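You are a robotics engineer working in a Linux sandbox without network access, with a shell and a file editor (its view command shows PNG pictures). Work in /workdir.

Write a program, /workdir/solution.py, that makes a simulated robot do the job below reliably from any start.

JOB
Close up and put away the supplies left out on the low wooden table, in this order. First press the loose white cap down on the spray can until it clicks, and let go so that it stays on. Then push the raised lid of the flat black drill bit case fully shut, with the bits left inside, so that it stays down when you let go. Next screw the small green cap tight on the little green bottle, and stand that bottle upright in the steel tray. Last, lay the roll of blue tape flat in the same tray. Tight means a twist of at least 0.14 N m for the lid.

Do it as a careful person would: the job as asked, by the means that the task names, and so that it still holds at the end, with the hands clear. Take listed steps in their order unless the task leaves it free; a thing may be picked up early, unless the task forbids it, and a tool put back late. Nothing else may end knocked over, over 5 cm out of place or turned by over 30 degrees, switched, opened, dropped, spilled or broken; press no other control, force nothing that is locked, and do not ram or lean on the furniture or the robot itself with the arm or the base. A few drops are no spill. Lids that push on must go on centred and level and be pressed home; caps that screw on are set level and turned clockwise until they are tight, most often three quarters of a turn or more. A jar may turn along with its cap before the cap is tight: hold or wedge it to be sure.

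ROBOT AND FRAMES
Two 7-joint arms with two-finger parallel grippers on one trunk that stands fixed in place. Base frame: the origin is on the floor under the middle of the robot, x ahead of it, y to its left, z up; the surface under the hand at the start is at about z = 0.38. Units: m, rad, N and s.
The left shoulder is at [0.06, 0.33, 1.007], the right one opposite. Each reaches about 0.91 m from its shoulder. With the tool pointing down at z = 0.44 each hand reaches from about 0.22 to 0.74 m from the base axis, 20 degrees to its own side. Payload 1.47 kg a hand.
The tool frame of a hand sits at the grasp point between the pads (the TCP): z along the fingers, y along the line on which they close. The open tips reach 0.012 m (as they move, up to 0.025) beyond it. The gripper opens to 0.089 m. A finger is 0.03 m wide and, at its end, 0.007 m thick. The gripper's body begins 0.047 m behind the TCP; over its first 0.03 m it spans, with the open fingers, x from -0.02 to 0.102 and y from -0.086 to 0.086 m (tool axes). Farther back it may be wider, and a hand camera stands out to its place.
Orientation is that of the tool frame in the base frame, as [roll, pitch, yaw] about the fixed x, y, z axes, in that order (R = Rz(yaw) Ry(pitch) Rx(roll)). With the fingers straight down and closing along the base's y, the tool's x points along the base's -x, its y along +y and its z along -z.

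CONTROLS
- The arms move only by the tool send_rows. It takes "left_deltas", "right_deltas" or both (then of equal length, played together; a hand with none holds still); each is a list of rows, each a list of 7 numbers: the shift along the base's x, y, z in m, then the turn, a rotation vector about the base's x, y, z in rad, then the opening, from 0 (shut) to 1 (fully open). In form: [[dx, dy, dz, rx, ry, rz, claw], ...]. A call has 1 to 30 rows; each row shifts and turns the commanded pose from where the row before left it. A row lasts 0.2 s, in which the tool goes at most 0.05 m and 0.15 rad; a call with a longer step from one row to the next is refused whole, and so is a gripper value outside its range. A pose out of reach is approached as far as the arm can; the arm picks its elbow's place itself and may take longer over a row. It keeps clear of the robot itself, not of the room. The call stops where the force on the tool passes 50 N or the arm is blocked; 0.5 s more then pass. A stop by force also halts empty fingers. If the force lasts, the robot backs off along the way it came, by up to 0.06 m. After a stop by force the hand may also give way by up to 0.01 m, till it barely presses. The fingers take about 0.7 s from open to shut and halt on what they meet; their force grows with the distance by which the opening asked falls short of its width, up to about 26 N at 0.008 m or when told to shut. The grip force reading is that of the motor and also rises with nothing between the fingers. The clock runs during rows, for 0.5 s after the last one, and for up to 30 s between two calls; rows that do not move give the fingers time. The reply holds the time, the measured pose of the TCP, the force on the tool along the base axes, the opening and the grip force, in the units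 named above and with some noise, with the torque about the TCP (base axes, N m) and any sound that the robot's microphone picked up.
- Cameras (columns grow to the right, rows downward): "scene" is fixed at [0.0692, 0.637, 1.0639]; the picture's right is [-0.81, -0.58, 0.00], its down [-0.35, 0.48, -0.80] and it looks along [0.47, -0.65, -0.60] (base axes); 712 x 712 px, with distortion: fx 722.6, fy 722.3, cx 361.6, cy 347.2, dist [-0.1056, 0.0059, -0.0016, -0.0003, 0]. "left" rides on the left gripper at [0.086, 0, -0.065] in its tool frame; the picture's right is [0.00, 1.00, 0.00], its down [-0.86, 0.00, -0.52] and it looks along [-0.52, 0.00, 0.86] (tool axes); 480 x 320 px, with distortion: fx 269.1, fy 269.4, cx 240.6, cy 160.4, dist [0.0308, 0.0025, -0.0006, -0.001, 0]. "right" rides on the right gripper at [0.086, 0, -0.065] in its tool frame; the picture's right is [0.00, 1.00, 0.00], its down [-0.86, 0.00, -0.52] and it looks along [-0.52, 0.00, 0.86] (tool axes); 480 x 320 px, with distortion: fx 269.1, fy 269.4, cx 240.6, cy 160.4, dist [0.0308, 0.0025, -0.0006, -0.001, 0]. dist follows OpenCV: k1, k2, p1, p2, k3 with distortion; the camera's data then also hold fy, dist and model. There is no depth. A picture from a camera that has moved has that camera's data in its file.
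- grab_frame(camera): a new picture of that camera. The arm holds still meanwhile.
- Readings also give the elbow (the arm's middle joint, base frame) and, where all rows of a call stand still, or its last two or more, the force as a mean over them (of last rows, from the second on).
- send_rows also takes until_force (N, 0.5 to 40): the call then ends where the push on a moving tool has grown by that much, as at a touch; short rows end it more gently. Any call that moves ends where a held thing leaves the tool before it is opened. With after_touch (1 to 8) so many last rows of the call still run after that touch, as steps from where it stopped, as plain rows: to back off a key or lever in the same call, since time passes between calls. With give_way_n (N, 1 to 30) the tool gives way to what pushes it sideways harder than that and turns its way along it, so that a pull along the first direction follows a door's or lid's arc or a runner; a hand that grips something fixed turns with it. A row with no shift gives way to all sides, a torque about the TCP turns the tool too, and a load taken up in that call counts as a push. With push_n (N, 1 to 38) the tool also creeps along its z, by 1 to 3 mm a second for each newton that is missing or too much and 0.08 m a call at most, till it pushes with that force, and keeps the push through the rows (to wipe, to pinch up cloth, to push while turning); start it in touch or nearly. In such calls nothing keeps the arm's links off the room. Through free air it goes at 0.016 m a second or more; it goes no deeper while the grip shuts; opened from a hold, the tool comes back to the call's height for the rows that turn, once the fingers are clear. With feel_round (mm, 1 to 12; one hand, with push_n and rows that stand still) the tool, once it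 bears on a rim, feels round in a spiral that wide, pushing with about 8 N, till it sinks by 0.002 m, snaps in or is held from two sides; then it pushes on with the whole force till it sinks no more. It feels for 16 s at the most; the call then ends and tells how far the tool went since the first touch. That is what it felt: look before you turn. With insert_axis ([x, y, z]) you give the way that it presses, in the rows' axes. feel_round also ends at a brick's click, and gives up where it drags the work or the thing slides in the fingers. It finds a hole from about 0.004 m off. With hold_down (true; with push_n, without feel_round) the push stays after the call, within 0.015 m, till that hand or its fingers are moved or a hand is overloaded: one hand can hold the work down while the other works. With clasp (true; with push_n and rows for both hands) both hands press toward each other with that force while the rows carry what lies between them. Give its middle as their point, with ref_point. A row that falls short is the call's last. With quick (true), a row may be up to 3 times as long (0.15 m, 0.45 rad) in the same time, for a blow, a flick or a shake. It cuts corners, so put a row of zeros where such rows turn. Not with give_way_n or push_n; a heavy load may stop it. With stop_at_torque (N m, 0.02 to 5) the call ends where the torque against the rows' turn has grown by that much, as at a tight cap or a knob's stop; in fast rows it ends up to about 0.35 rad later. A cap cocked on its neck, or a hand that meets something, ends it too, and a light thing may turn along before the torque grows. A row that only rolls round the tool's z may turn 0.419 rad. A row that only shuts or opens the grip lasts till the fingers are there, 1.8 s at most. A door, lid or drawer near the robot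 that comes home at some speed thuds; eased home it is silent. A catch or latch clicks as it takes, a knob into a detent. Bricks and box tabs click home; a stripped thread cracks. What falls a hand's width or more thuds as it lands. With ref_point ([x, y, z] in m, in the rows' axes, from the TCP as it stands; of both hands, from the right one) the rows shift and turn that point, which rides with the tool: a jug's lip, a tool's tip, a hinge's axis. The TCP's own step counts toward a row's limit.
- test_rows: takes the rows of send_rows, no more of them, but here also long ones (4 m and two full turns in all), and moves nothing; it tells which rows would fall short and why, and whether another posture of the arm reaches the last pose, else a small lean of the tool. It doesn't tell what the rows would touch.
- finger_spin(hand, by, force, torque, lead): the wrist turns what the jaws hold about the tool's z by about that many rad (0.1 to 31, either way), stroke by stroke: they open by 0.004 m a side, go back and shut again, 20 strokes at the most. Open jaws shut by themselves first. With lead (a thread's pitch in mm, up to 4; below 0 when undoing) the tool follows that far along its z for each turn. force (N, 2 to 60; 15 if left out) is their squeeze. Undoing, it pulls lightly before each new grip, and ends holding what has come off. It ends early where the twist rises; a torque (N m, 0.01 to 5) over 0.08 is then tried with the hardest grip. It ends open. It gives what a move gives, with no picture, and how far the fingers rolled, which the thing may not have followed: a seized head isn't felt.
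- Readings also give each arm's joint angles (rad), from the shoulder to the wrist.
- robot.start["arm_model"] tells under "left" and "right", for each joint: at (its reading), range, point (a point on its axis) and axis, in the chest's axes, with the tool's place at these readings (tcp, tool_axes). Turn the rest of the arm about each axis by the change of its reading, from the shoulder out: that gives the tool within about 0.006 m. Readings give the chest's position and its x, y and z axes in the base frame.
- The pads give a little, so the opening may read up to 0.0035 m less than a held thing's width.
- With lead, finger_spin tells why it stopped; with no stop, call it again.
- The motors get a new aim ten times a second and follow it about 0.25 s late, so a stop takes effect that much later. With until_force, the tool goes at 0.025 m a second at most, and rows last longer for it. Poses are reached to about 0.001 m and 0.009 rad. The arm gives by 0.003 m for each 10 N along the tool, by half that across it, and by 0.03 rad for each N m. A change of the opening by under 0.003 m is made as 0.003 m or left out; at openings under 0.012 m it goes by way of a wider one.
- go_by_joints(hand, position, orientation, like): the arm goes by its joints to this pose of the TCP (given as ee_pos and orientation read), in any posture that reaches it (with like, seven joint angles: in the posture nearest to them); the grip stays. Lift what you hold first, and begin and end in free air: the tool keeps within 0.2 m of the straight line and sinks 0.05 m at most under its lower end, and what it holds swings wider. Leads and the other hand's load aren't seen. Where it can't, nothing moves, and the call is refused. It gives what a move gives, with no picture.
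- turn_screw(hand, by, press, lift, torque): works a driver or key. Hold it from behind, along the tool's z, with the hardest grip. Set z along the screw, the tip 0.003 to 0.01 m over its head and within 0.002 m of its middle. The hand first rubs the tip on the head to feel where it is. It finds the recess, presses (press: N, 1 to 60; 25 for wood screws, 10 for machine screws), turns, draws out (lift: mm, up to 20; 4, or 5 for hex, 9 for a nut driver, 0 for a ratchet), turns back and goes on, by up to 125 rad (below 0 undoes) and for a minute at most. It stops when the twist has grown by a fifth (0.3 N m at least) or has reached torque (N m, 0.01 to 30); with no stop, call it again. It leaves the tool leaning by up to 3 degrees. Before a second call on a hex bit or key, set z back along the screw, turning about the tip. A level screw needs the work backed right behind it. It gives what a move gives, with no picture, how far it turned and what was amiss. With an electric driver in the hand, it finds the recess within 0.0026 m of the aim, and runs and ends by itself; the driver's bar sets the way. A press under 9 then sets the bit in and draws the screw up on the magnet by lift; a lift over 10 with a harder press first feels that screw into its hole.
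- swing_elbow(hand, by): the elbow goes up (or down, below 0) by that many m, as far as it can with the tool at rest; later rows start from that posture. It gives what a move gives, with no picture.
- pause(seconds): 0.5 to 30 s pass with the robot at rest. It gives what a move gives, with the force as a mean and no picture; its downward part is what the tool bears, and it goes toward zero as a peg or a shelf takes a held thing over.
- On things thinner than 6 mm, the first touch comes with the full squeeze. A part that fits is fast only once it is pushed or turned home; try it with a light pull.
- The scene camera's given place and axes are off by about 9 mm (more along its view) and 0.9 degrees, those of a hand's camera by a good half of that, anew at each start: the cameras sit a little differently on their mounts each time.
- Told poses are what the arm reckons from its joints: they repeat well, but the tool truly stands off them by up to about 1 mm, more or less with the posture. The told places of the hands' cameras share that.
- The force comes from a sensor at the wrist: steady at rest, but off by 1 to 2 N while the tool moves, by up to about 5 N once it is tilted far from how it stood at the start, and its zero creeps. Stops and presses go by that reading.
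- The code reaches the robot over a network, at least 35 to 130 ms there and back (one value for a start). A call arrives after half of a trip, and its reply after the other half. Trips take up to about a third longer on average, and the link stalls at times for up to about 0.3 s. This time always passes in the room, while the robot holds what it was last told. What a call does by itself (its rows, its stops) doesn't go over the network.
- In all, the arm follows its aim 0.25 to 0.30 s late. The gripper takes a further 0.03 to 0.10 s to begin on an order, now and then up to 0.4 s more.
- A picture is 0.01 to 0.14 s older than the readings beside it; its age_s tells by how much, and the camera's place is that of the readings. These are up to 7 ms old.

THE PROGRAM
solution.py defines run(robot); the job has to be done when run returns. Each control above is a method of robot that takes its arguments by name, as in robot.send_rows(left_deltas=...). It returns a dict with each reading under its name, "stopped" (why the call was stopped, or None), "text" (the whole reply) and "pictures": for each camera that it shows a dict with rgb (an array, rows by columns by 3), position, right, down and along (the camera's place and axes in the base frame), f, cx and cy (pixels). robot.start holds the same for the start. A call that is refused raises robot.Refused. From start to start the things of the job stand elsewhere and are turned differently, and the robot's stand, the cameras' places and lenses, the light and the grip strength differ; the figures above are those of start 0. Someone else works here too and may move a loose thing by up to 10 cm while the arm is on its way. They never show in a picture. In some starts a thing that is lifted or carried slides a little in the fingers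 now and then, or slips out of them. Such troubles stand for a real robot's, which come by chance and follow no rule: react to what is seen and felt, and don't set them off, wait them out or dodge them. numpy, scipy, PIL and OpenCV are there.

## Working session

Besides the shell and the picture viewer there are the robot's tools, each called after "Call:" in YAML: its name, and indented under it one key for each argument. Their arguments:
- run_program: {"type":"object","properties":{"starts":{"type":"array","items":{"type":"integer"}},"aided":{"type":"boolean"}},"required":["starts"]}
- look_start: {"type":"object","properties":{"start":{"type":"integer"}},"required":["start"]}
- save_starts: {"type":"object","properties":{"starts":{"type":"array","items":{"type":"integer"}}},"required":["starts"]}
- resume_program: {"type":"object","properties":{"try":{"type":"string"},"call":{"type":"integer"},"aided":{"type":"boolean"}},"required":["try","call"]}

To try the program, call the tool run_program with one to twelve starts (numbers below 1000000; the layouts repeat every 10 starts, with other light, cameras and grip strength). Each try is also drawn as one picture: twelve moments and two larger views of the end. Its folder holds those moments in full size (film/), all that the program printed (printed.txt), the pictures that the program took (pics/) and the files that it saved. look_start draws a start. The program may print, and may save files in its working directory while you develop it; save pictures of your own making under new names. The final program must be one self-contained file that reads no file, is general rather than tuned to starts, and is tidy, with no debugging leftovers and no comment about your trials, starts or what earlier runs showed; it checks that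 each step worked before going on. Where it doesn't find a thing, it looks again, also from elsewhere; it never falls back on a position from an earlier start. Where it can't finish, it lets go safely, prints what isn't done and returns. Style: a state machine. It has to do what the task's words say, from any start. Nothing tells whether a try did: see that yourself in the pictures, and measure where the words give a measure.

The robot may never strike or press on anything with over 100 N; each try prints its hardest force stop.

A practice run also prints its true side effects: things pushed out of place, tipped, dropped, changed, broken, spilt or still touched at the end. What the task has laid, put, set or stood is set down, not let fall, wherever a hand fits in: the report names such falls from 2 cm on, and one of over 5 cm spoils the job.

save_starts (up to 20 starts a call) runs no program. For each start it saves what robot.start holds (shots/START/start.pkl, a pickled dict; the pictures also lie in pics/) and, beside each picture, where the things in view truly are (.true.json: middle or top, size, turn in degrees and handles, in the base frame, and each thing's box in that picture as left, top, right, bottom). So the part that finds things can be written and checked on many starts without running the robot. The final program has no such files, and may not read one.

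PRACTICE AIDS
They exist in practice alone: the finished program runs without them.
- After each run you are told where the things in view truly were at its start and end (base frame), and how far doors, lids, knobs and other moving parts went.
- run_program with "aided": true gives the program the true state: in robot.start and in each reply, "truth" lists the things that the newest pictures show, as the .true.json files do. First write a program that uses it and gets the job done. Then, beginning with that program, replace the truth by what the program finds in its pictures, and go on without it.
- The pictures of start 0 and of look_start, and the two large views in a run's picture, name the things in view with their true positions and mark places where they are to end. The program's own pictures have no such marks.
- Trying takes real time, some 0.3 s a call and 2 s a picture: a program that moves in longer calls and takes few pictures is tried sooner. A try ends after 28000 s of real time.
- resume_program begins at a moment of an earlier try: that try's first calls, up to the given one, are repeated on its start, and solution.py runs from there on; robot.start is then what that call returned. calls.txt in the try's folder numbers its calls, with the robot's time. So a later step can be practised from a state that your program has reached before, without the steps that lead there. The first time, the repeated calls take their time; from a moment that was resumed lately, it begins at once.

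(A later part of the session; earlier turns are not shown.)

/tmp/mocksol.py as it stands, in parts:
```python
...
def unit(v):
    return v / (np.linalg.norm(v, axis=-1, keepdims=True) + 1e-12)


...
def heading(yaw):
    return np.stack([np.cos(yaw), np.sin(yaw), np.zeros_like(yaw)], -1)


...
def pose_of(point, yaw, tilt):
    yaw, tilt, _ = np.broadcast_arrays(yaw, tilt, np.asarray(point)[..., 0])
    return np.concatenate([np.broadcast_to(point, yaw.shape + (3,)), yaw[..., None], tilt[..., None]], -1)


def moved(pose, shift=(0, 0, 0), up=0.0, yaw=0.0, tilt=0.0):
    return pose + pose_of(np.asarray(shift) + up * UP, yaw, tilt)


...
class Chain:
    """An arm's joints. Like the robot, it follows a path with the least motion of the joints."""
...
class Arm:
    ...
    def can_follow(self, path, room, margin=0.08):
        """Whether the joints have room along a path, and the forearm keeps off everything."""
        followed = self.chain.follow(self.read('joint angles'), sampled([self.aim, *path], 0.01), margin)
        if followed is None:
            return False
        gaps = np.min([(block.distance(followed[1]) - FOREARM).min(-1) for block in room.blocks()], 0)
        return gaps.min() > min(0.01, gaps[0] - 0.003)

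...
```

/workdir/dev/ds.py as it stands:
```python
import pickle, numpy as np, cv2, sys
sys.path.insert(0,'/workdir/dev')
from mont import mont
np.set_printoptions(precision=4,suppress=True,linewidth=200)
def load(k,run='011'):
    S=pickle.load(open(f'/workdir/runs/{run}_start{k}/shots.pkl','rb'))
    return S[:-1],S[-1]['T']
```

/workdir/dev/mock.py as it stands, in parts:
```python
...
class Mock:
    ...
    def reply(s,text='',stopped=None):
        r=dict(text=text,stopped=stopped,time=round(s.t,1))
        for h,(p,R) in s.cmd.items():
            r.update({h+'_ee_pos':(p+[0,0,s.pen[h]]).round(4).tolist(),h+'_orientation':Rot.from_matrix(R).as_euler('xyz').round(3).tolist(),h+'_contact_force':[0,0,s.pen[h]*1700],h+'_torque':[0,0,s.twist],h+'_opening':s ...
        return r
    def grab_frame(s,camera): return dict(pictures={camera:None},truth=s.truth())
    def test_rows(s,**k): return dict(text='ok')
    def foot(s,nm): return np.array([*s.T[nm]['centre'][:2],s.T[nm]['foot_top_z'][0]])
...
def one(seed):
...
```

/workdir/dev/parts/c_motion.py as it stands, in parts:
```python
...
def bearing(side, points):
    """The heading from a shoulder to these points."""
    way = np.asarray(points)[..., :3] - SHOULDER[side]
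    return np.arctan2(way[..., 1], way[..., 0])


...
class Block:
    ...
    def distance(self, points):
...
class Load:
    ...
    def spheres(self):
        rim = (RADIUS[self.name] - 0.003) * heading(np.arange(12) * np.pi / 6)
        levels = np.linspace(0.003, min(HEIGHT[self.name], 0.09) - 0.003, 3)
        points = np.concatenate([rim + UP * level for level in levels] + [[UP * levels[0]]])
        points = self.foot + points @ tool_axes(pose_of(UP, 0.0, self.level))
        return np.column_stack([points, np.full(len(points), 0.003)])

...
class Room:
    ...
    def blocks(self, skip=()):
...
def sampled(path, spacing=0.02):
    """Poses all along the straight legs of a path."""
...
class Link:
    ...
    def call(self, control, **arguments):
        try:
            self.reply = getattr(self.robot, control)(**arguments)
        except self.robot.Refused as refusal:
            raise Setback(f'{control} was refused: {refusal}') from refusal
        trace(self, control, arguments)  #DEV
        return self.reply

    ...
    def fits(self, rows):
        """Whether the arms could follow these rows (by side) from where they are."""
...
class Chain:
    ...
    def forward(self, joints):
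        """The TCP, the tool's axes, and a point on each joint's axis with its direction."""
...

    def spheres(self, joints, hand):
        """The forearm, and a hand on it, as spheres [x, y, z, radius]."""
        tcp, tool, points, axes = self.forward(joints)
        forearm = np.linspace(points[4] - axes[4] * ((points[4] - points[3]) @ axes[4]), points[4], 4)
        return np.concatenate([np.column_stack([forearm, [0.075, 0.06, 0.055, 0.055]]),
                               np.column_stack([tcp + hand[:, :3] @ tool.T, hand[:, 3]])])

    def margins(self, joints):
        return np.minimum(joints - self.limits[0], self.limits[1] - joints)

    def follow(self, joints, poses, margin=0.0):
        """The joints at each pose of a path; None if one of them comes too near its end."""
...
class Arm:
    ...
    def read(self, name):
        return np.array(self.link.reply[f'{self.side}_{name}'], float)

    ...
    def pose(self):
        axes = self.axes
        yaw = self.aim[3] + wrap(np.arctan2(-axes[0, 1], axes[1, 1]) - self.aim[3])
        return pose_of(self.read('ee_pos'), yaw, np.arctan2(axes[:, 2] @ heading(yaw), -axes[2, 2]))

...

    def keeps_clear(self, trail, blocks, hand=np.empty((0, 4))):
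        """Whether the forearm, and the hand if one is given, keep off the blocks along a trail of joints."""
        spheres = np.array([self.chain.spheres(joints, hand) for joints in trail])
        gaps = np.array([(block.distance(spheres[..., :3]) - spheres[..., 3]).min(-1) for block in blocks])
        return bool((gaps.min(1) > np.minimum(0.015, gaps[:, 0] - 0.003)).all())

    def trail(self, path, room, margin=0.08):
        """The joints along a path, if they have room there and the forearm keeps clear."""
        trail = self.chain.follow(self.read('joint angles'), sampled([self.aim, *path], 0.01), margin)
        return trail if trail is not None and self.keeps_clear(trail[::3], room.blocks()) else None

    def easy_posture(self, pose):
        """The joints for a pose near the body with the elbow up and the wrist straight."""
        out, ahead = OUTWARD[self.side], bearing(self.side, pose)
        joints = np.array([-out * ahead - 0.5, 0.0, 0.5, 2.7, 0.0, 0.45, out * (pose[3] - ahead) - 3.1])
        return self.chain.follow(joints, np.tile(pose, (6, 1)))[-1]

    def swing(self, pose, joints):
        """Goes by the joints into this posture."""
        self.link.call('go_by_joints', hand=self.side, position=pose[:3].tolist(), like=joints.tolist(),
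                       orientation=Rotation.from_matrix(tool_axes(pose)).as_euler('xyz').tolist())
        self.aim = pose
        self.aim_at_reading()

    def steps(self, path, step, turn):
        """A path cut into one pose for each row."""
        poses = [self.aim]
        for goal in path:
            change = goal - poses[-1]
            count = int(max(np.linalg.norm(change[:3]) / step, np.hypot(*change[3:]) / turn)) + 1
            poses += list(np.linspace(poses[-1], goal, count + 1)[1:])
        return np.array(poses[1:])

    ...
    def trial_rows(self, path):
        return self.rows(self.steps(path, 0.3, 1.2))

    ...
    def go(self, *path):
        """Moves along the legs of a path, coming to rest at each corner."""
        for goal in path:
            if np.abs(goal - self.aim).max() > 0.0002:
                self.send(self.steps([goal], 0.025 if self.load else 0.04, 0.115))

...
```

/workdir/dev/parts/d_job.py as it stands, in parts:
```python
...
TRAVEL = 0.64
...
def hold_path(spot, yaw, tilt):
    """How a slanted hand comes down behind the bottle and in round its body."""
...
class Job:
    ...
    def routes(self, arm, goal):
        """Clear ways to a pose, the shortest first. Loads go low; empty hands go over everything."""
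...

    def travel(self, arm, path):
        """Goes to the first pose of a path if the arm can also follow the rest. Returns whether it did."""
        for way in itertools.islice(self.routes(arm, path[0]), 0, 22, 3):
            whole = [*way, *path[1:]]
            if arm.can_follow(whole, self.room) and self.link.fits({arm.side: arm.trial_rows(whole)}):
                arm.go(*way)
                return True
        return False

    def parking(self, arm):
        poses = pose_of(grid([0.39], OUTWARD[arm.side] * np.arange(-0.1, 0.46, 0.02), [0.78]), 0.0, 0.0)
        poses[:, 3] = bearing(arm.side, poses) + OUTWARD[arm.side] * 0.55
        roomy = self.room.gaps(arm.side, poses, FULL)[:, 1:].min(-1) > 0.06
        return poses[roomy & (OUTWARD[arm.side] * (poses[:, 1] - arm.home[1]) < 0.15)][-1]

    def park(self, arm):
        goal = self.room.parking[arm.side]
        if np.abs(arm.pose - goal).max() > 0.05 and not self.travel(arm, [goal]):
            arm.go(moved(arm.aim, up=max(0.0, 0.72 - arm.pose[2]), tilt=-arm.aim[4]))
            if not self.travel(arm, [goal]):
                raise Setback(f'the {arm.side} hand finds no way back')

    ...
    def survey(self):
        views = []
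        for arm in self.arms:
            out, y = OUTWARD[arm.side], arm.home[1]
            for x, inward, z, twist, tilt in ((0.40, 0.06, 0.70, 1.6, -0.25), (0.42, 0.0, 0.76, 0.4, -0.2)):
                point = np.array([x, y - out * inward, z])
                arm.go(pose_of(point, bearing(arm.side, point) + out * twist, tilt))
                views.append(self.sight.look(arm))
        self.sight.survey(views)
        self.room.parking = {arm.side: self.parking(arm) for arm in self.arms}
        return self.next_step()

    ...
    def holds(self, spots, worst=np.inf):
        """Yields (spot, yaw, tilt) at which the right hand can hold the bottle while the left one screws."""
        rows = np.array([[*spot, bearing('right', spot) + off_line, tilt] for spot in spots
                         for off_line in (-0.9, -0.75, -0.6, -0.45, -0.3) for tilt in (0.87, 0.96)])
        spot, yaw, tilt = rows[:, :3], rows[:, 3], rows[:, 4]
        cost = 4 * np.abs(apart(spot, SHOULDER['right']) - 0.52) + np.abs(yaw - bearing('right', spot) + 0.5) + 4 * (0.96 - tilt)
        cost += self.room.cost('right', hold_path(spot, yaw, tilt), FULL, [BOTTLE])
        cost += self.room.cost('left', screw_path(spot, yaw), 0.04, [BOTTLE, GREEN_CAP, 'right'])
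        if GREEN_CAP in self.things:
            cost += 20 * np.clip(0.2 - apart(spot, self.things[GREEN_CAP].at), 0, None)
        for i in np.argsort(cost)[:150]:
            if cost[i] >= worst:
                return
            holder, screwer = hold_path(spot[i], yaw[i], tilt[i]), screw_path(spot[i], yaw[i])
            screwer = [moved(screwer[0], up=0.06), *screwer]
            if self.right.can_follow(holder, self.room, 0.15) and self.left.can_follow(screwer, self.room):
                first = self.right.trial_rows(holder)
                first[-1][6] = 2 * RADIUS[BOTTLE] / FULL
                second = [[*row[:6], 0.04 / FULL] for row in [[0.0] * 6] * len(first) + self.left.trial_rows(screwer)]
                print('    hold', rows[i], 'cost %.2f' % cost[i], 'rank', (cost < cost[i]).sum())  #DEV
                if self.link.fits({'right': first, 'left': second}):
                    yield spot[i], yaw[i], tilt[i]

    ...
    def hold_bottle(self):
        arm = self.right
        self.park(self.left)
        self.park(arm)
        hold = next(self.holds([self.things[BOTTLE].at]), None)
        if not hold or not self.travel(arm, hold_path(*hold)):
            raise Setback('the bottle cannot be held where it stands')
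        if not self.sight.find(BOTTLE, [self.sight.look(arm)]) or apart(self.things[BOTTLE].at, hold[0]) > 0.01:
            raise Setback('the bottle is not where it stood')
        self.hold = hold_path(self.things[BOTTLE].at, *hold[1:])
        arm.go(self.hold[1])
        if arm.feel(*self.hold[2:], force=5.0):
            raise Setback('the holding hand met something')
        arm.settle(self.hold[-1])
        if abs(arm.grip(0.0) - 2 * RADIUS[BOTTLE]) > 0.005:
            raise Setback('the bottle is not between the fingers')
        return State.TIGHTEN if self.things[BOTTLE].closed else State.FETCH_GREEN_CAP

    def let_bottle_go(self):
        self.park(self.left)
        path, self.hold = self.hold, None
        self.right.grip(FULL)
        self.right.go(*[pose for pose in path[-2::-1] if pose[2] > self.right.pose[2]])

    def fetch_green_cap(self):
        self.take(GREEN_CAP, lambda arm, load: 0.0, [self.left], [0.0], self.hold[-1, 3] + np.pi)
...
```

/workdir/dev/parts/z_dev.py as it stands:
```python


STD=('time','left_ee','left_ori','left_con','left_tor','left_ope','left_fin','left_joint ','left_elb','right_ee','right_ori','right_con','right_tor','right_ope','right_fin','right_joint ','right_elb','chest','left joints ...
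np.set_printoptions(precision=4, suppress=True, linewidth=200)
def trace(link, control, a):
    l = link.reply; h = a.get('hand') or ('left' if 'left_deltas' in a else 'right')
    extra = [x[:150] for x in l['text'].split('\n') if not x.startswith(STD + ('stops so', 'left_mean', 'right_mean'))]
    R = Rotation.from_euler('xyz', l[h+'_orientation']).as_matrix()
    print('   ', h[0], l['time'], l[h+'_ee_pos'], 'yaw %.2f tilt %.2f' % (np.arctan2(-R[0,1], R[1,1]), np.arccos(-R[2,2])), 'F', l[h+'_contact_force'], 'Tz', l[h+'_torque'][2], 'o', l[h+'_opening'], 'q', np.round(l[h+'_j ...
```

```bash
cd /workdir; cat runs/017_start0/log.txt runs/017_start10/log.txt | cut -c1-260
```

```text
    l 2.2 [0.4209, 0.2908, 0.7194] yaw 0.79 tilt 0.20 F [0.2, 0.7, -0.6] Tz 0.03 o 0.0888 q [-0.7, 0.4, 0.7, 2.5, -0.2, 0.5, -2.2]
    l 3.3 [0.4209, 0.2912, 0.7193] yaw 0.79 tilt 0.20 F [0.1, 0.5, -0.5] Tz 0.01 o 0.0888 q [-0.5, 0.3, 0.5, 2.5, -0.0, 0.5, -2.3] left hand out of reach, approached as far as the arm can: row 1
[0.1972 0.3728 1.2681]
    l 4.3 [0.4207, 0.2906, 0.7193] yaw 0.79 tilt 0.20 F [0.1, 0.0, -0.3] Tz 0.0 o 0.0888 q [-0.5, 0.3, 0.5, 2.5, -0.0, 0.5, -2.3] left hand out of reach, approached as far as the arm can: row 1
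[0.1972 0.3728 1.2681]
    l 5.1 [0.4201, 0.2908, 0.7294] yaw 0.79 tilt 0.20 F [0.0, -0.1, -0.6] Tz 0.0 o 0.0888 q [-0.5, 0.3, 0.5, 2.5, -0.0, 0.5, -2.3]
    l 6.6 [0.3905, 0.2912, 0.7796] yaw 0.43 tilt 0.00 F [0.4, 0.1, -0.3] Tz 0.0 o 0.0888 q [-0.5, -0.1, 0.6, 2.7, 0.1, 0.4, -2.6]
    r 8.6 [0.4201, -0.1987, 0.7191] yaw -0.55 tilt 0.20 F [-0.2, 0.1, 0.3] Tz 0.01 o 0.0888 q [1.0, 0.4, -0.6, 2.4, 0.7, 0.6, -2.9]
    r 9.7 [0.4199, -0.1988, 0.7195] yaw -0.55 tilt 0.20 F [-0.6, 0.2, -0.2] Tz 0.01 o 0.0888 q [0.8, 0.4, -0.5, 2.4, 0.6, 0.6, -2.8] right hand out of reach, approached as far as the arm can: row 1
[ 0.183  -0.2319  1.26  ]
    r 10.9 [0.4201, -0.199, 0.72] yaw -0.55 tilt 0.20 F [-0.3, 0.1, 0.1] Tz 0.01 o 0.0888 q [0.5, 0.3, -0.2, 2.4, 0.4, 0.5, -2.7] right hand out of reach, approached as far as the arm can: row 1
[ 0.1939 -0.2678  1.2649]
    r 11.7 [0.4194, -0.1994, 0.7293] yaw -0.55 tilt 0.20 F [-0.3, 0.2, -0.2] Tz 0.01 o 0.0888 q [0.5, 0.3, -0.2, 2.4, 0.4, 0.6, -2.6]
    r 13.2 [0.3899, -0.1991, 0.7801] yaw -0.17 tilt 0.00 F [-0.3, 0.2, 0.4] Tz -0.01 o 0.0888 q [0.6, 0.0, -0.2, 2.7, -0.0, 0.5, -2.6]
    l 1.8 [0.4199, 0.2386, 0.7199] yaw 0.65 tilt 0.20 F [-0.4, 0.0, -0.4] Tz 0.0 o 0.0888 q [-0.6, 0.4, 0.7, 2.5, -0.3, 0.5, -2.1]
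    l 2.9 [0.4197, 0.2386, 0.7199] yaw 0.65 tilt 0.20 F [-0.1, 0.1, -0.4] Tz 0.01 o 0.0888 q [-0.5, 0.4, 0.6, 2.5, -0.2, 0.5, -2.2] left hand out of reach, approached as far as the arm can: row 1
[0.2078 0.3751 1.261 ]
    l 4.0 [0.4197, 0.2394, 0.7195] yaw 0.65 tilt 0.20 F [-0.4, 0.0, 0.3] Tz 0.0 o 0.0888 q [-0.2, 0.3, 0.4, 2.5, 0.0, 0.5, -2.4] left hand out of reach, approached as far as the arm can: row 1
[0.2049 0.3429 1.2671]
    l 4.9 [0.4193, 0.2387, 0.7297] yaw 0.65 tilt 0.20 F [-0.2, -0.2, -0.2] Tz -0.01 o 0.0888 q [-0.2, 0.3, 0.4, 2.5, 0.0, 0.5, -2.4]
    l 6.3 [0.3902, 0.2384, 0.7802] yaw 0.28 tilt 0.00 F [-0.3, -0.5, 0.2] Tz 0.0 o 0.0888 q [-0.2, -0.0, 0.5, 2.7, 0.0, 0.5, -2.6]
    r 8.2 [0.4201, -0.2305, 0.7197] yaw -0.64 tilt 0.20 F [-0.3, 0.0, 0.2] Tz -0.02 o 0.0888 q [-0.9, 0.7, 1.0, 2.4, -0.8, 0.6, -1.8]
    r 9.8 [0.4202, -0.2301, 0.7205] yaw -0.63 tilt 0.20 F [-0.4, 0.0, 0.0] Tz -0.02 o 0.0888 q [-0.3, 0.4, 0.4, 2.5, -0.0, 0.5, -2.3] right hand out of reach, approached as far as the arm can: row 1
[ 0.2061 -0.3451  1.2659]
    r 10.7 [0.4201, -0.2303, 0.7203] yaw -0.63 tilt 0.20 F [-0.4, 0.1, 0.0] Tz -0.02 o 0.0888 q [-0.3, 0.4, 0.4, 2.5, -0.0, 0.5, -2.3] right hand out of reach, approached as far as the arm can: row 1
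[ 0.2061 -0.3451  1.2659]
    r 11.6 [0.4194, -0.2304, 0.7302] yaw -0.63 tilt 0.20 F [-0.2, 0.1, 0.2] Tz 0.0 o 0.0888 q [-0.3, 0.3, 0.5, 2.5, 0.0, 0.5, -2.3]
    r 13.0 [0.3905, -0.2303, 0.7799] yaw -0.26 tilt 0.00 F [-0.3, -0.1, 0.3] Tz -0.01 o 0.0888 q [-0.3, -0.0, 0.6, 2.7, 0.0, 0.4, -2.6]
```

```bash
cd /workdir/dev; python3 - <<'E'
p='parts/c_motion.py'; s=open(p).read()
old=s[s.index("    def keeps_clear"):s.index("    def steps(self")]
new='''    def trail(self, path, room, margin=0.08):
        """The joints along a path, if they have room there and the forearm keeps clear of everything."""
        trail = self.chain.follow(self.read('joint angles'), sampled([self.aim, *path], 0.01), margin)
        if trail is None:
            return None
        forearm = np.array([self.chain.forearm(joints) for joints in trail[::3]])
        gaps = np.array([(block.distance(forearm) - [0.075, 0.06, 0.055, 0.055]).min(-1) for block in room.blocks()])
        return trail if (gaps.min(1) > np.minimum(0.015, gaps[:, 0] - 0.003)).all() else None

    def raise_elbow(self):
        for _ in range(6):
            before = self.read('joint angles')
            self.link.call('swing_elbow', hand=self.side, by=0.2)
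            if np.abs(self.read('joint angles') - before).max() < 0.05:
                break

'''
s=s.replace(old,new)
old=s[s.index("    def spheres(self, joints, hand):"):s.index("    def margins")]
new='''    def forearm(self, joints):
        """Points along the forearm, from the elbow's end to the wrist."""
        _, _, points, axes = self.forward(joints)
        return np.linspace(points[4] - axes[4] * ((points[4] - points[3]) @ axes[4]), points[4], 4)

'''
s=s.replace(old,new)
open(p,'w').write(s)
p='parts/d_job.py'; s=open(p).read()
old=s[s.index("    def travel(self, arm, path):"):s.index("    def parking(self")]
new='''    def can_return(self, arm, path, margin=0.08):
        """Whether an arm can follow a path and then get back to its parking place with a straight wrist."""
        back = [moved(path[-1], up=max(0.0, TRAVEL - path[-1][2])), self.room.parking[arm.side]]
        trail = arm.trail([*path, *back], self.room, margin)
        return trail is not None and abs(trail[-1, 4]) < 0.6

    def travel(self, arm, path):
        """Goes to the first pose of a path if the arm can also follow the rest. Returns whether it did."""
        for way in itertools.islice(self.routes(arm, path[0]), 0, 22, 3):
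            whole = [*way, *path[1:]]
            if self.can_return(arm, whole) and self.link.fits({arm.side: arm.trial_rows(whole)}):
                arm.go(*way)
                return True
        return False

'''
s=s.replace(old,new)
s=s.replace("arm.home[1]) < 0.15)]","arm.home[1]) < 0.11)]")
s=s.replace("self.right.can_follow(holder, self.room, 0.15) and self.left.can_follow(screwer, self.room)","self.can_return(self.right, [*holder, *holder[-2::-1]], 0.15) and self.can_return(self.left, screwer)")
s=s.replace("""                arm.go(pose_of(point, bearing(arm.side, point) + out * twist, tilt))
""","""                arm.go(pose_of(point, *arm.aim[3:]), pose_of(point, bearing(arm.side, point) + out * twist, tilt))
                arm.raise_elbow()
""")
s=s.replace("(0.42, 0.0, 0.76, 0.4, -0.2)","(0.42, 0.0, 0.76, 0.55, -0.2)")
s=s.replace("""        self.right.go(*[pose for pose in path[-2::-1] if pose[2] > self.right.pose[2]])
""","""        self.right.go(*[pose for pose in path[-2::-1] if pose[2] > self.right.pose[2]])
        self.park(self.right)
""")
s=s.replace("""not self.travel(arm, hold_path(*hold)):""","""not self.travel(arm, [*hold_path(*hold), *hold_path(*hold)[-2::-1]]):""")
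open(p,'w').write(s)
p='mock.py'; s=open(p).read()
s=s.replace("    def test_rows(","""    def swing_elbow(s,hand,by):
        c=s.chain[hand]; p,R=s.cmd[hand]
        for _ in range(12):
            x,Q,P,A=c.forward(s.q[hand]); e=np.append(p-x,.3*Rot.from_matrix(R@Q.T).as_rotvec()); J=np.hstack([np.cross(A,x-P),.3*A]); G=J@np.linalg.inv(J.T@J+1e-6*np.eye(6))
            g=np.zeros(7); g[:3]=np.cross(A[:3],P[3]-P[:3])[:,2]; g=g-G@J.T@g
            s.q[hand]=s.q[hand]+G@e+np.clip(20*np.linalg.norm(g),0,.06)*S.unit(g)
        s.t+=1; return s.reply()
    def test_rows(""")
open(p,'w').write(s)
E
OMP_NUM_THREADS=1 timeout 570 python3 mock.py 0 30 | cut -c1-260
```

```text
0 DONE t=216 calls=139 cpu=7 0.99 0.67 0.57 1.59r64 1.16 1.35 1.59r0 0.48 0.00 10.81 10.85 7.64 7.34 LIMIT setback right [ 1.0584  0.4327 -0.4442  2.4887  0.6245  0.314  -3.0919]
1 DONE t=212 calls=137 cpu=8 1.22 0.71 0.55 3.05r20 2.30 1.18 3.05r2 0.54 0.00 10.97 10.72 8.03 7.89 
2 DONE t=199 calls=136 cpu=8 0.60 0.16 0.63 4.90r142 1.71 1.28 4.90r6 0.67 0.00 10.77 10.58 7.63 7.40 
3 DONE t=216 calls=139 cpu=10 1.00 0.31 0.36 4.36r100 1.79 1.40 4.36r3 0.61 0.00 11.33 11.13 13.61 13.83 12.92 
4 DONE t=200 calls=135 cpu=7 1.71 1.10 0.64 4.13r31 1.23 0.89 4.13r3 0.52 0.00 11.34 11.12 8.57 7.88 
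5 DONE t=231 calls=149 cpu=8 1.11 0.58 1.87 4.31r4 1.86 1.49 4.31r0 0.52 0.00 11.02 10.93 8.49 7.81 setback: there is no room to hold the bottle
6 DONE t=205 calls=137 cpu=7 1.31 0.33 0.67 2.81r18 1.55 1.14 2.81r3 0.53 0.00 11.02 11.01 7.89 7.60 
7 DONE t=209 calls=136 cpu=8 0.98 0.51 0.40 8.26r125 1.97 1.23 8.26r1 0.57 0.00 10.77 10.56 8.23 7.55 
8 DONE t=232 calls=151 cpu=6 1.10 0.78 1.28 2.13r1 2.76 2.05 2.00r0 2.00r0 0.91 0.00 11.09 10.90 7.94 7.70 setback: the bottle cannot be held where it stands
9 DONE t=214 calls=139 cpu=7 1.20 0.78 0.54 1.99r2 0.86 0.43 1.99r1 0.59 0.00 10.96 10.99 7.55 7.64 7.18 
10 DONE t=210 calls=138 cpu=13 1.24 0.74 0.87 1.19 2.24 0.57 1.31r26 0.88 0.72 1.31r4 0.51 0.00 10.81 10.85 7.64 7.34 LIMIT setback right [ 1.0584  0.4327 -0.4442  2.4887  0.6245  0.314  -3.0919] | LIMIT setback right [ 2.0819  2.0669 -0.7324  1.9983  0.0113 -
11 DONE t=235 calls=150 cpu=9 1.11 0.31 0.55 3.05r10 2.30 1.18 3.84r4 0.52 0.00 10.97 10.72 8.03 7.89 setback: there is no room to hold the bottle
12 DONE t=203 calls=137 cpu=7 0.60 0.16 0.67 2.48r62 1.25 0.89 2.48r0 0.70 0.00 10.78 10.58 7.60 7.40 
13 DONE t=213 calls=139 cpu=7 0.89 0.31 0.36 1.54r116 1.35 0.95 1.54r7 0.61 0.00 14.81 14.62 12.10 12.32 11.38 
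14 DONE t=222 calls=149 cpu=8 1.05 0.38 0.85 4.47r17 1.23 0.89 4.47r2 0.52 0.00 11.38 11.13 8.58 7.89 setback: there is no room to hold the bottle
15 DONE t=232 calls=149 cpu=9 1.13 0.58 1.87 4.02r24 1.86 1.49 4.02r7 0.52 0.00 11.49 11.00 8.02 7.82 setback: there is no room to hold the bottle
16 DONE t=204 calls=137 cpu=9 1.31 0.33 0.67 2.48r7 1.45 1.04 2.48r0 0.52 0.00 11.02 11.01 7.89 7.60 
17 DONE t=210 calls=137 cpu=10 0.98 0.51 0.40 8.26r125 1.97 1.23 8.26r1 0.57 0.00 10.77 10.56 7.57 7.65 
18 DONE t=205 calls=135 cpu=7 1.67 0.67 1.28 4.10r79 1.77 1.05 4.10r0 0.99 0.00 11.18 11.01 8.02 7.73 
19 DONE t=214 calls=139 cpu=7 1.20 0.78 0.54 1.99r2 0.86 0.43 1.99r1 0.79 0.00 10.96 10.99 7.55 7.64 7.18 
20 DONE t=205 calls=137 cpu=7 1.42 0.53 2.83 2.98r37 1.03 0.72 2.98r1 0.51 0.00 11.03 10.74 7.83 7.66 LIMIT setback right [ 1.0584  0.4327 -0.4442  2.4887  0.6245  0.314  -3.0919]
21 DONE t=212 calls=136 cpu=8 1.07 0.45 1.98 3.08r18 1.16 0.74 3.08r2 0.52 0.00 12.00 11.78 9.54 8.43 
22 DONE t=202 calls=137 cpu=6 0.47 0.18 0.63 1.40r16 2.06 1.66 1.40r3 0.65 0.00 11.07 10.89 7.76 7.58 9.13 
23 DONE t=207 calls=138 cpu=7 0.99 0.34 0.66 2.95r11 0.98 0.62 2.95r0 0.61 0.00 11.43 11.23 8.52 8.05 
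24 DONE t=228 calls=151 cpu=8 1.07 0.38 0.93 4.56r0 1.76 1.24 4.56r0 0.57 0.00 11.47 11.25 11.00 8.05 setback: there is no room to hold the bottle
25 DONE t=202 calls=137 cpu=13 1.67 0.88 1.34 3.68r79 1.62 1.23 3.68r0 0.52 0.00 11.07 10.86 9.18 7.56 9.26 11.83 
26 DONE t=203 calls=135 cpu=7 1.54 0.31 0.55 3.71r55 1.79 1.18 3.71r4 0.51 0.00 11.48 11.16 8.15 7.90 9.03 
27 FAIL t=145 calls=83 cpu=3 1.10 0.36 0.42 setback: there is no room to hold the bottle | setback: there is no room to hold the bottle | setback: there is no room to hold the bottle | setback: there is no room to hold the bottle
28 DONE t=209 calls=137 cpu=4 1.29 0.69 0.76 1.95r0 1.46 0.93 1.95r0 0.90 0.00 13.22 12.96 9.87 9.67 
29 DONE t=217 calls=138 cpu=7 1.05 0.46 0.59 1.05r0 1.58 1.02 1.05r0 0.59 0.00 10.84 10.84 8.53 7.51 
```

```bash
cd /workdir/dev; cat > t3.py <<'E'
import sys; sys.path.insert(0,'/tmp')
import mocksol as S, numpy as np, pickle
np.set_printoptions(precision=2,suppress=True,linewidth=200)
M=pickle.load(open('/workdir/shots/4/start.pkl','rb'))['arm_model']; c=S.Chain(M['right'],[0,0,1.007])
n=S.heading(-.579)
for py,q3 in ((-.28,.5),(-.28,.1)):
  p=np.array([.39,py,.78]); P=S.pose_of(p,S.bearing('right',p)-.55,0.)
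  q=c.follow(np.array([S.bearing('right',p)-q3,0,q3,2.7,0,.45,-2.55]),np.tile(P,(6,1)))[-1]; print('park',q)
  for spot in ((.44,-.065),(.40,.02),(.52,-.1),(.5,.1),(.36,-.15),(.55,-.25)):
    spot=np.array([*spot,.38]); b=S.bearing('right',spot); line=''
    for off in (-1.1,-.9,-.7,-.5,-.3,0.1,.3,.5,.7,.9):
        path=S.hold_path(spot,b+off-(2*np.pi if off>0 else 0),.96)
        t=c.follow(q,S.sampled([P,*path],.01),-9)
        if t is None: line+='      --      '; continue
        m=np.minimum(t-c.limits[0],c.limits[1]-t); j=np.unravel_index(m.argmin(),m.shape)[1]
        fa=np.array([c.forearm(x) for x in t[::3]]); w=(fa@n+[.075,.06,.055,.055]).max()
        line+=' %5.2f/%d w%.2f'%(m.min(),j+1,w)+('f' if t[-1,5]>0 else 'n')
    print(spot[:2],line)
E
python3 t3.py
```

```text
park [-0.34 -0.05  0.5   2.74  0.06  0.45 -2.63]
[ 0.44 -0.07]   0.40/4 w0.48f  0.40/4 w0.48f  0.40/4 w0.48f  0.39/4 w0.48f  0.14/5 w0.51f -0.11/2 w0.64n -0.16/2 w0.65n -0.10/2 w0.66n  0.05/2 w0.67n  0.25/2 w0.67f
[0.4  0.02]   0.39/4 w0.48f  0.39/4 w0.48f  0.39/4 w0.48f  0.38/4 w0.48f  0.12/5 w0.48f -0.07/2 w0.60n -0.14/2 w0.62n -0.09/2 w0.64n  0.05/2 w0.65n  0.23/2 w0.66f
[ 0.52 -0.1 ]   0.42/4 w0.49f  0.42/4 w0.49f  0.42/4 w0.50f  0.42/4 w0.50f  0.20/5 w0.54f -0.13/2 w0.65n -0.19/2 w0.66n -0.12/2 w0.67n  0.06/2 w0.67n  0.31/2 w0.68f
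[0.5 0.1]   0.33/2 w0.48f  0.42/4 w0.48f  0.42/4 w0.48f  0.42/4 w0.48f  0.25/5 w0.48f -0.04/2 w0.57n -0.14/2 w0.60n -0.09/2 w0.62n  0.09/2 w0.63f  0.23/2 w0.61f
[ 0.36 -0.15]   0.34/4 w0.48f  0.33/4 w0.48f  0.32/4 w0.48f  0.31/4 w0.50f  0.08/5 w0.54f -0.13/2 w0.65n -0.11/2 w0.65n -0.02/2 w0.65n  0.11/2 w0.65n  0.26/2 w0.66f
[ 0.55 -0.25]   0.42/4 w0.54f  0.42/4 w0.54f  0.42/4 w0.55f  0.42/4 w0.57f  0.23/5 w0.59f -0.15/2 w0.67n      --            --        0.42/4 w0.68f  0.42/4 w0.68f
park [ 0.05 -0.04  0.1   2.74  0.01  0.45 -2.6 ]
[ 0.44 -0.07]   0.40/4 w0.48f  0.40/4 w0.48f  0.39/4 w0.48f  0.39/4 w0.48f  0.24/5 w0.49f  0.05/5 w0.50f  0.32/5 w0.54f  0.42/4 w0.58f  0.42/4 w0.62f  0.42/4 w0.63f
[0.4  0.02]   0.39/4 w0.48f  0.39/4 w0.48f  0.39/4 w0.48f  0.38/4 w0.48f  0.24/5 w0.48f  0.04/5 w0.52f  0.33/5 w0.52f  0.41/4 w0.53f  0.41/4 w0.58f  0.41/4 w0.62f
[ 0.52 -0.1 ]   0.42/4 w0.48f  0.40/2 w0.48f  0.06/2 w0.48n -0.09/2 w0.49n -0.06/2 w0.49n -0.01/5 w0.55f  0.33/5 w0.55f  0.42/4 w0.59f  0.42/4 w0.62f  0.42/4 w0.64f
[0.5 0.1]   0.30/2 w0.48f  0.35/2 w0.48f  0.28/2 w0.48f -0.10/2 w0.48n -0.14/2 w0.48n -0.09/5 w0.49f  0.35/5 w0.49f  0.42/4 w0.52f  0.36/2 w0.58f  0.36/2 w0.57f
[ 0.36 -0.15]   0.33/4 w0.48f  0.32/4 w0.48f  0.32/4 w0.48f  0.31/4 w0.48f  0.23/5 w0.48f -0.04/5 w0.57f  0.22/5 w0.61f  0.39/4 w0.64f  0.39/4 w0.65f  0.39/4 w0.66f
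[ 0.55 -0.25]   0.41/2 w0.52f  0.25/2 w0.52f  0.04/2 w0.52n -0.07/2 w0.52n -0.01/2 w0.52n -0.03/5 w0.60f  0.30/5 w0.61f  0.42/4 w0.64f  0.42/4 w0.66f  0.42/4 w0.67f
```

```bash
cd /workdir/dev; cat > t4.py <<'E'
import sys,io,contextlib,collections
import mock; S=mock.S; import numpy as np
C=collections.Counter(); ex=[]
def cr(self,arm,path,margin=.08):
    back=[S.moved(path[-1],up=max(0.,S.TRAVEL-path[-1][2])),self.room.parking[arm.side]]
    poses=S.sampled([arm.aim,*path,*back],.01)
    t=arm.chain.follow(arm.read('joint angles'),poses,-9)
    if t is None: why='step'
    else:
        m=np.minimum(t-arm.chain.limits[0],arm.chain.limits[1]-t); i,j=np.unravel_index(m.argmin(),m.shape)
        why='limit%d'%(j+1) if m.min()<margin else 'clear' if arm.trail([*path,*back],self.room,margin) is None else 'q5' if abs(t[-1,4])>.6 else 'ok'
        if why!='ok': ex.append((arm.side,why,arm.read('joint angles'),path[-1],i,len(t),t[i],t[-1]))
    C[arm.side,why]+=1
    return why=='ok'
S.Job.can_return=cr
for seed in map(int,sys.argv[1:]):
    C.clear(); ex.clear(); print(mock.one(seed)[:100]); print(C)
    np.set_printoptions(precision=2)
    for e in ex[::max(1,len(ex)//5)]: print(*e)
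E
python3 t4.py 27 3
```

```text
27 FAIL t=145 calls=83 cpu=5 1.10 0.36 0.42 setback: there is no room to hold the bottle | setback: 
Counter({('right', 'limit2'): 116, ('left', 'ok'): 6, ('right', 'ok'): 6})
right limit2 [ 0.71  0.04 -0.28  2.64  0.03  0.47 -2.61] [ 0.54  0.13  0.65 -0.02  0.42] 61 123 [ 1.28  2.04 -1.01  0.78  0.06  0.3  -1.4 ] [ 0.71  0.04 -0.28  2.64  0.02  0.47 -2.61]
right limit2 [ 0.71  0.04 -0.28  2.64  0.03  0.47 -2.61] [0.54 0.09 0.65 0.08 0.42] 57 115 [ 1.42  2.05 -0.98  1.1   0.33 -0.01 -1.65] [ 0.7   0.04 -0.27  2.64  0.02  0.47 -2.61]
right limit2 [ 0.52  0.04 -0.09  2.64  0.01  0.47 -2.6 ] [0.49 0.19 0.64 0.57 0.51] 65 131 [ 1.36  2.26 -1.28  0.77  0.55 -0.17 -1.88] [ 0.51  0.04 -0.08  2.64  0.01  0.47 -2.6 ]
right limit2 [ 0.52  0.04 -0.09  2.64  0.01  0.47 -2.6 ] [0.49 0.19 0.65 0.57 0.42] 64 129 [ 1.31  2.11 -0.98  0.81  0.32 -0.2  -2.01] [ 0.48  0.04 -0.05  2.64  0.01  0.47 -2.59]
right limit2 [ 0.52  0.04 -0.09  2.64  0.01  0.47 -2.6 ] [ 0.54  0.12  0.65 -0.2   0.42] 60 121 [ 1.21  1.97 -0.84  0.71 -0.22  0.48 -1.2 ] [ 0.5   0.04 -0.07  2.64  0.01  0.47 -2.6 ]
right limit2 [ 0.52  0.04 -0.09  2.64  0.01  0.47 -2.6 ] [0.54 0.14 0.64 0.3  0.51] 62 125 [ 1.32  2.22 -1.28  0.83  0.31 -0.02 -1.53] [ 0.5   0.04 -0.07  2.64  0.01  0.47 -2.6 ]
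3 DONE t=216 calls=139 cpu=12 1.00 0.31 0.36 4.36r100 1.79 1.40 4.36r3 0.61 0.00 11.33 11.13 13.61 1
Counter({('right', 'limit2'): 62, ('right', 'clear'): 41, ('left', 'ok'): 14, ('right', 'ok'): 10, ('left', 'limit7'): 8})
right limit2 [ 0.78 -0.02 -0.51  2.71 -0.03  0.45 -2.57] [0.4  0.05 0.64 0.36 0.51] 57 115 [ 1.83  2.03 -0.66  1.56  0.84 -0.49 -2.14] [ 0.74 -0.02 -0.48  2.71 -0.02  0.45 -2.58]
right clear [ 0.78 -0.02 -0.51  2.71 -0.03  0.45 -2.57] [0.39 0.09 0.65 0.58 0.42] 59 119 [ 1.49  1.82 -0.43  1.53  0.51 -0.74 -2.5 ] [ 0.75 -0.02 -0.49  2.71 -0.02  0.45 -2.57]
right limit2 [ 0.78 -0.02 -0.51  2.71 -0.03  0.45 -2.57] [0.4  0.05 0.64 0.03 0.51] 56 113 [ 2.04  2.05 -0.83  1.64  0.45 -0.03 -1.39] [ 0.75 -0.02 -0.49  2.71 -0.02  0.45 -2.57]
right clear [ 0.78 -0.02 -0.51  2.71 -0.03  0.45 -2.57] [0.39 0.11 0.65 0.61 0.42] 61 123 [ 1.51  1.83 -0.46  1.48  0.51 -0.69 -2.49] [ 0.75 -0.02 -0.48  2.71 -0.02  0.45 -2.57]
right limit2 [ 0.78 -0.02 -0.51  2.71 -0.03  0.45 -2.57] [0.54 0.14 0.65 0.29 0.42] 66 133 [ 1.28  2.14 -1.08  0.83  0.48 -0.04 -1.92] [ 0.8  -0.02 -0.53  2.71 -0.03  0.45 -2.57]
left limit7 [ 0.59 -0.05 -0.45  2.74 -0.05  0.45 -2.56] [ 0.43  0.22  0.41 -0.3   0.15] 51 89 [ 0.22  1.36  0.1   2.07  0.2  -0.45 -3.4 ] [ 0.78 -0.05 -0.65  2.74 -0.08  0.45 -2.54]
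```

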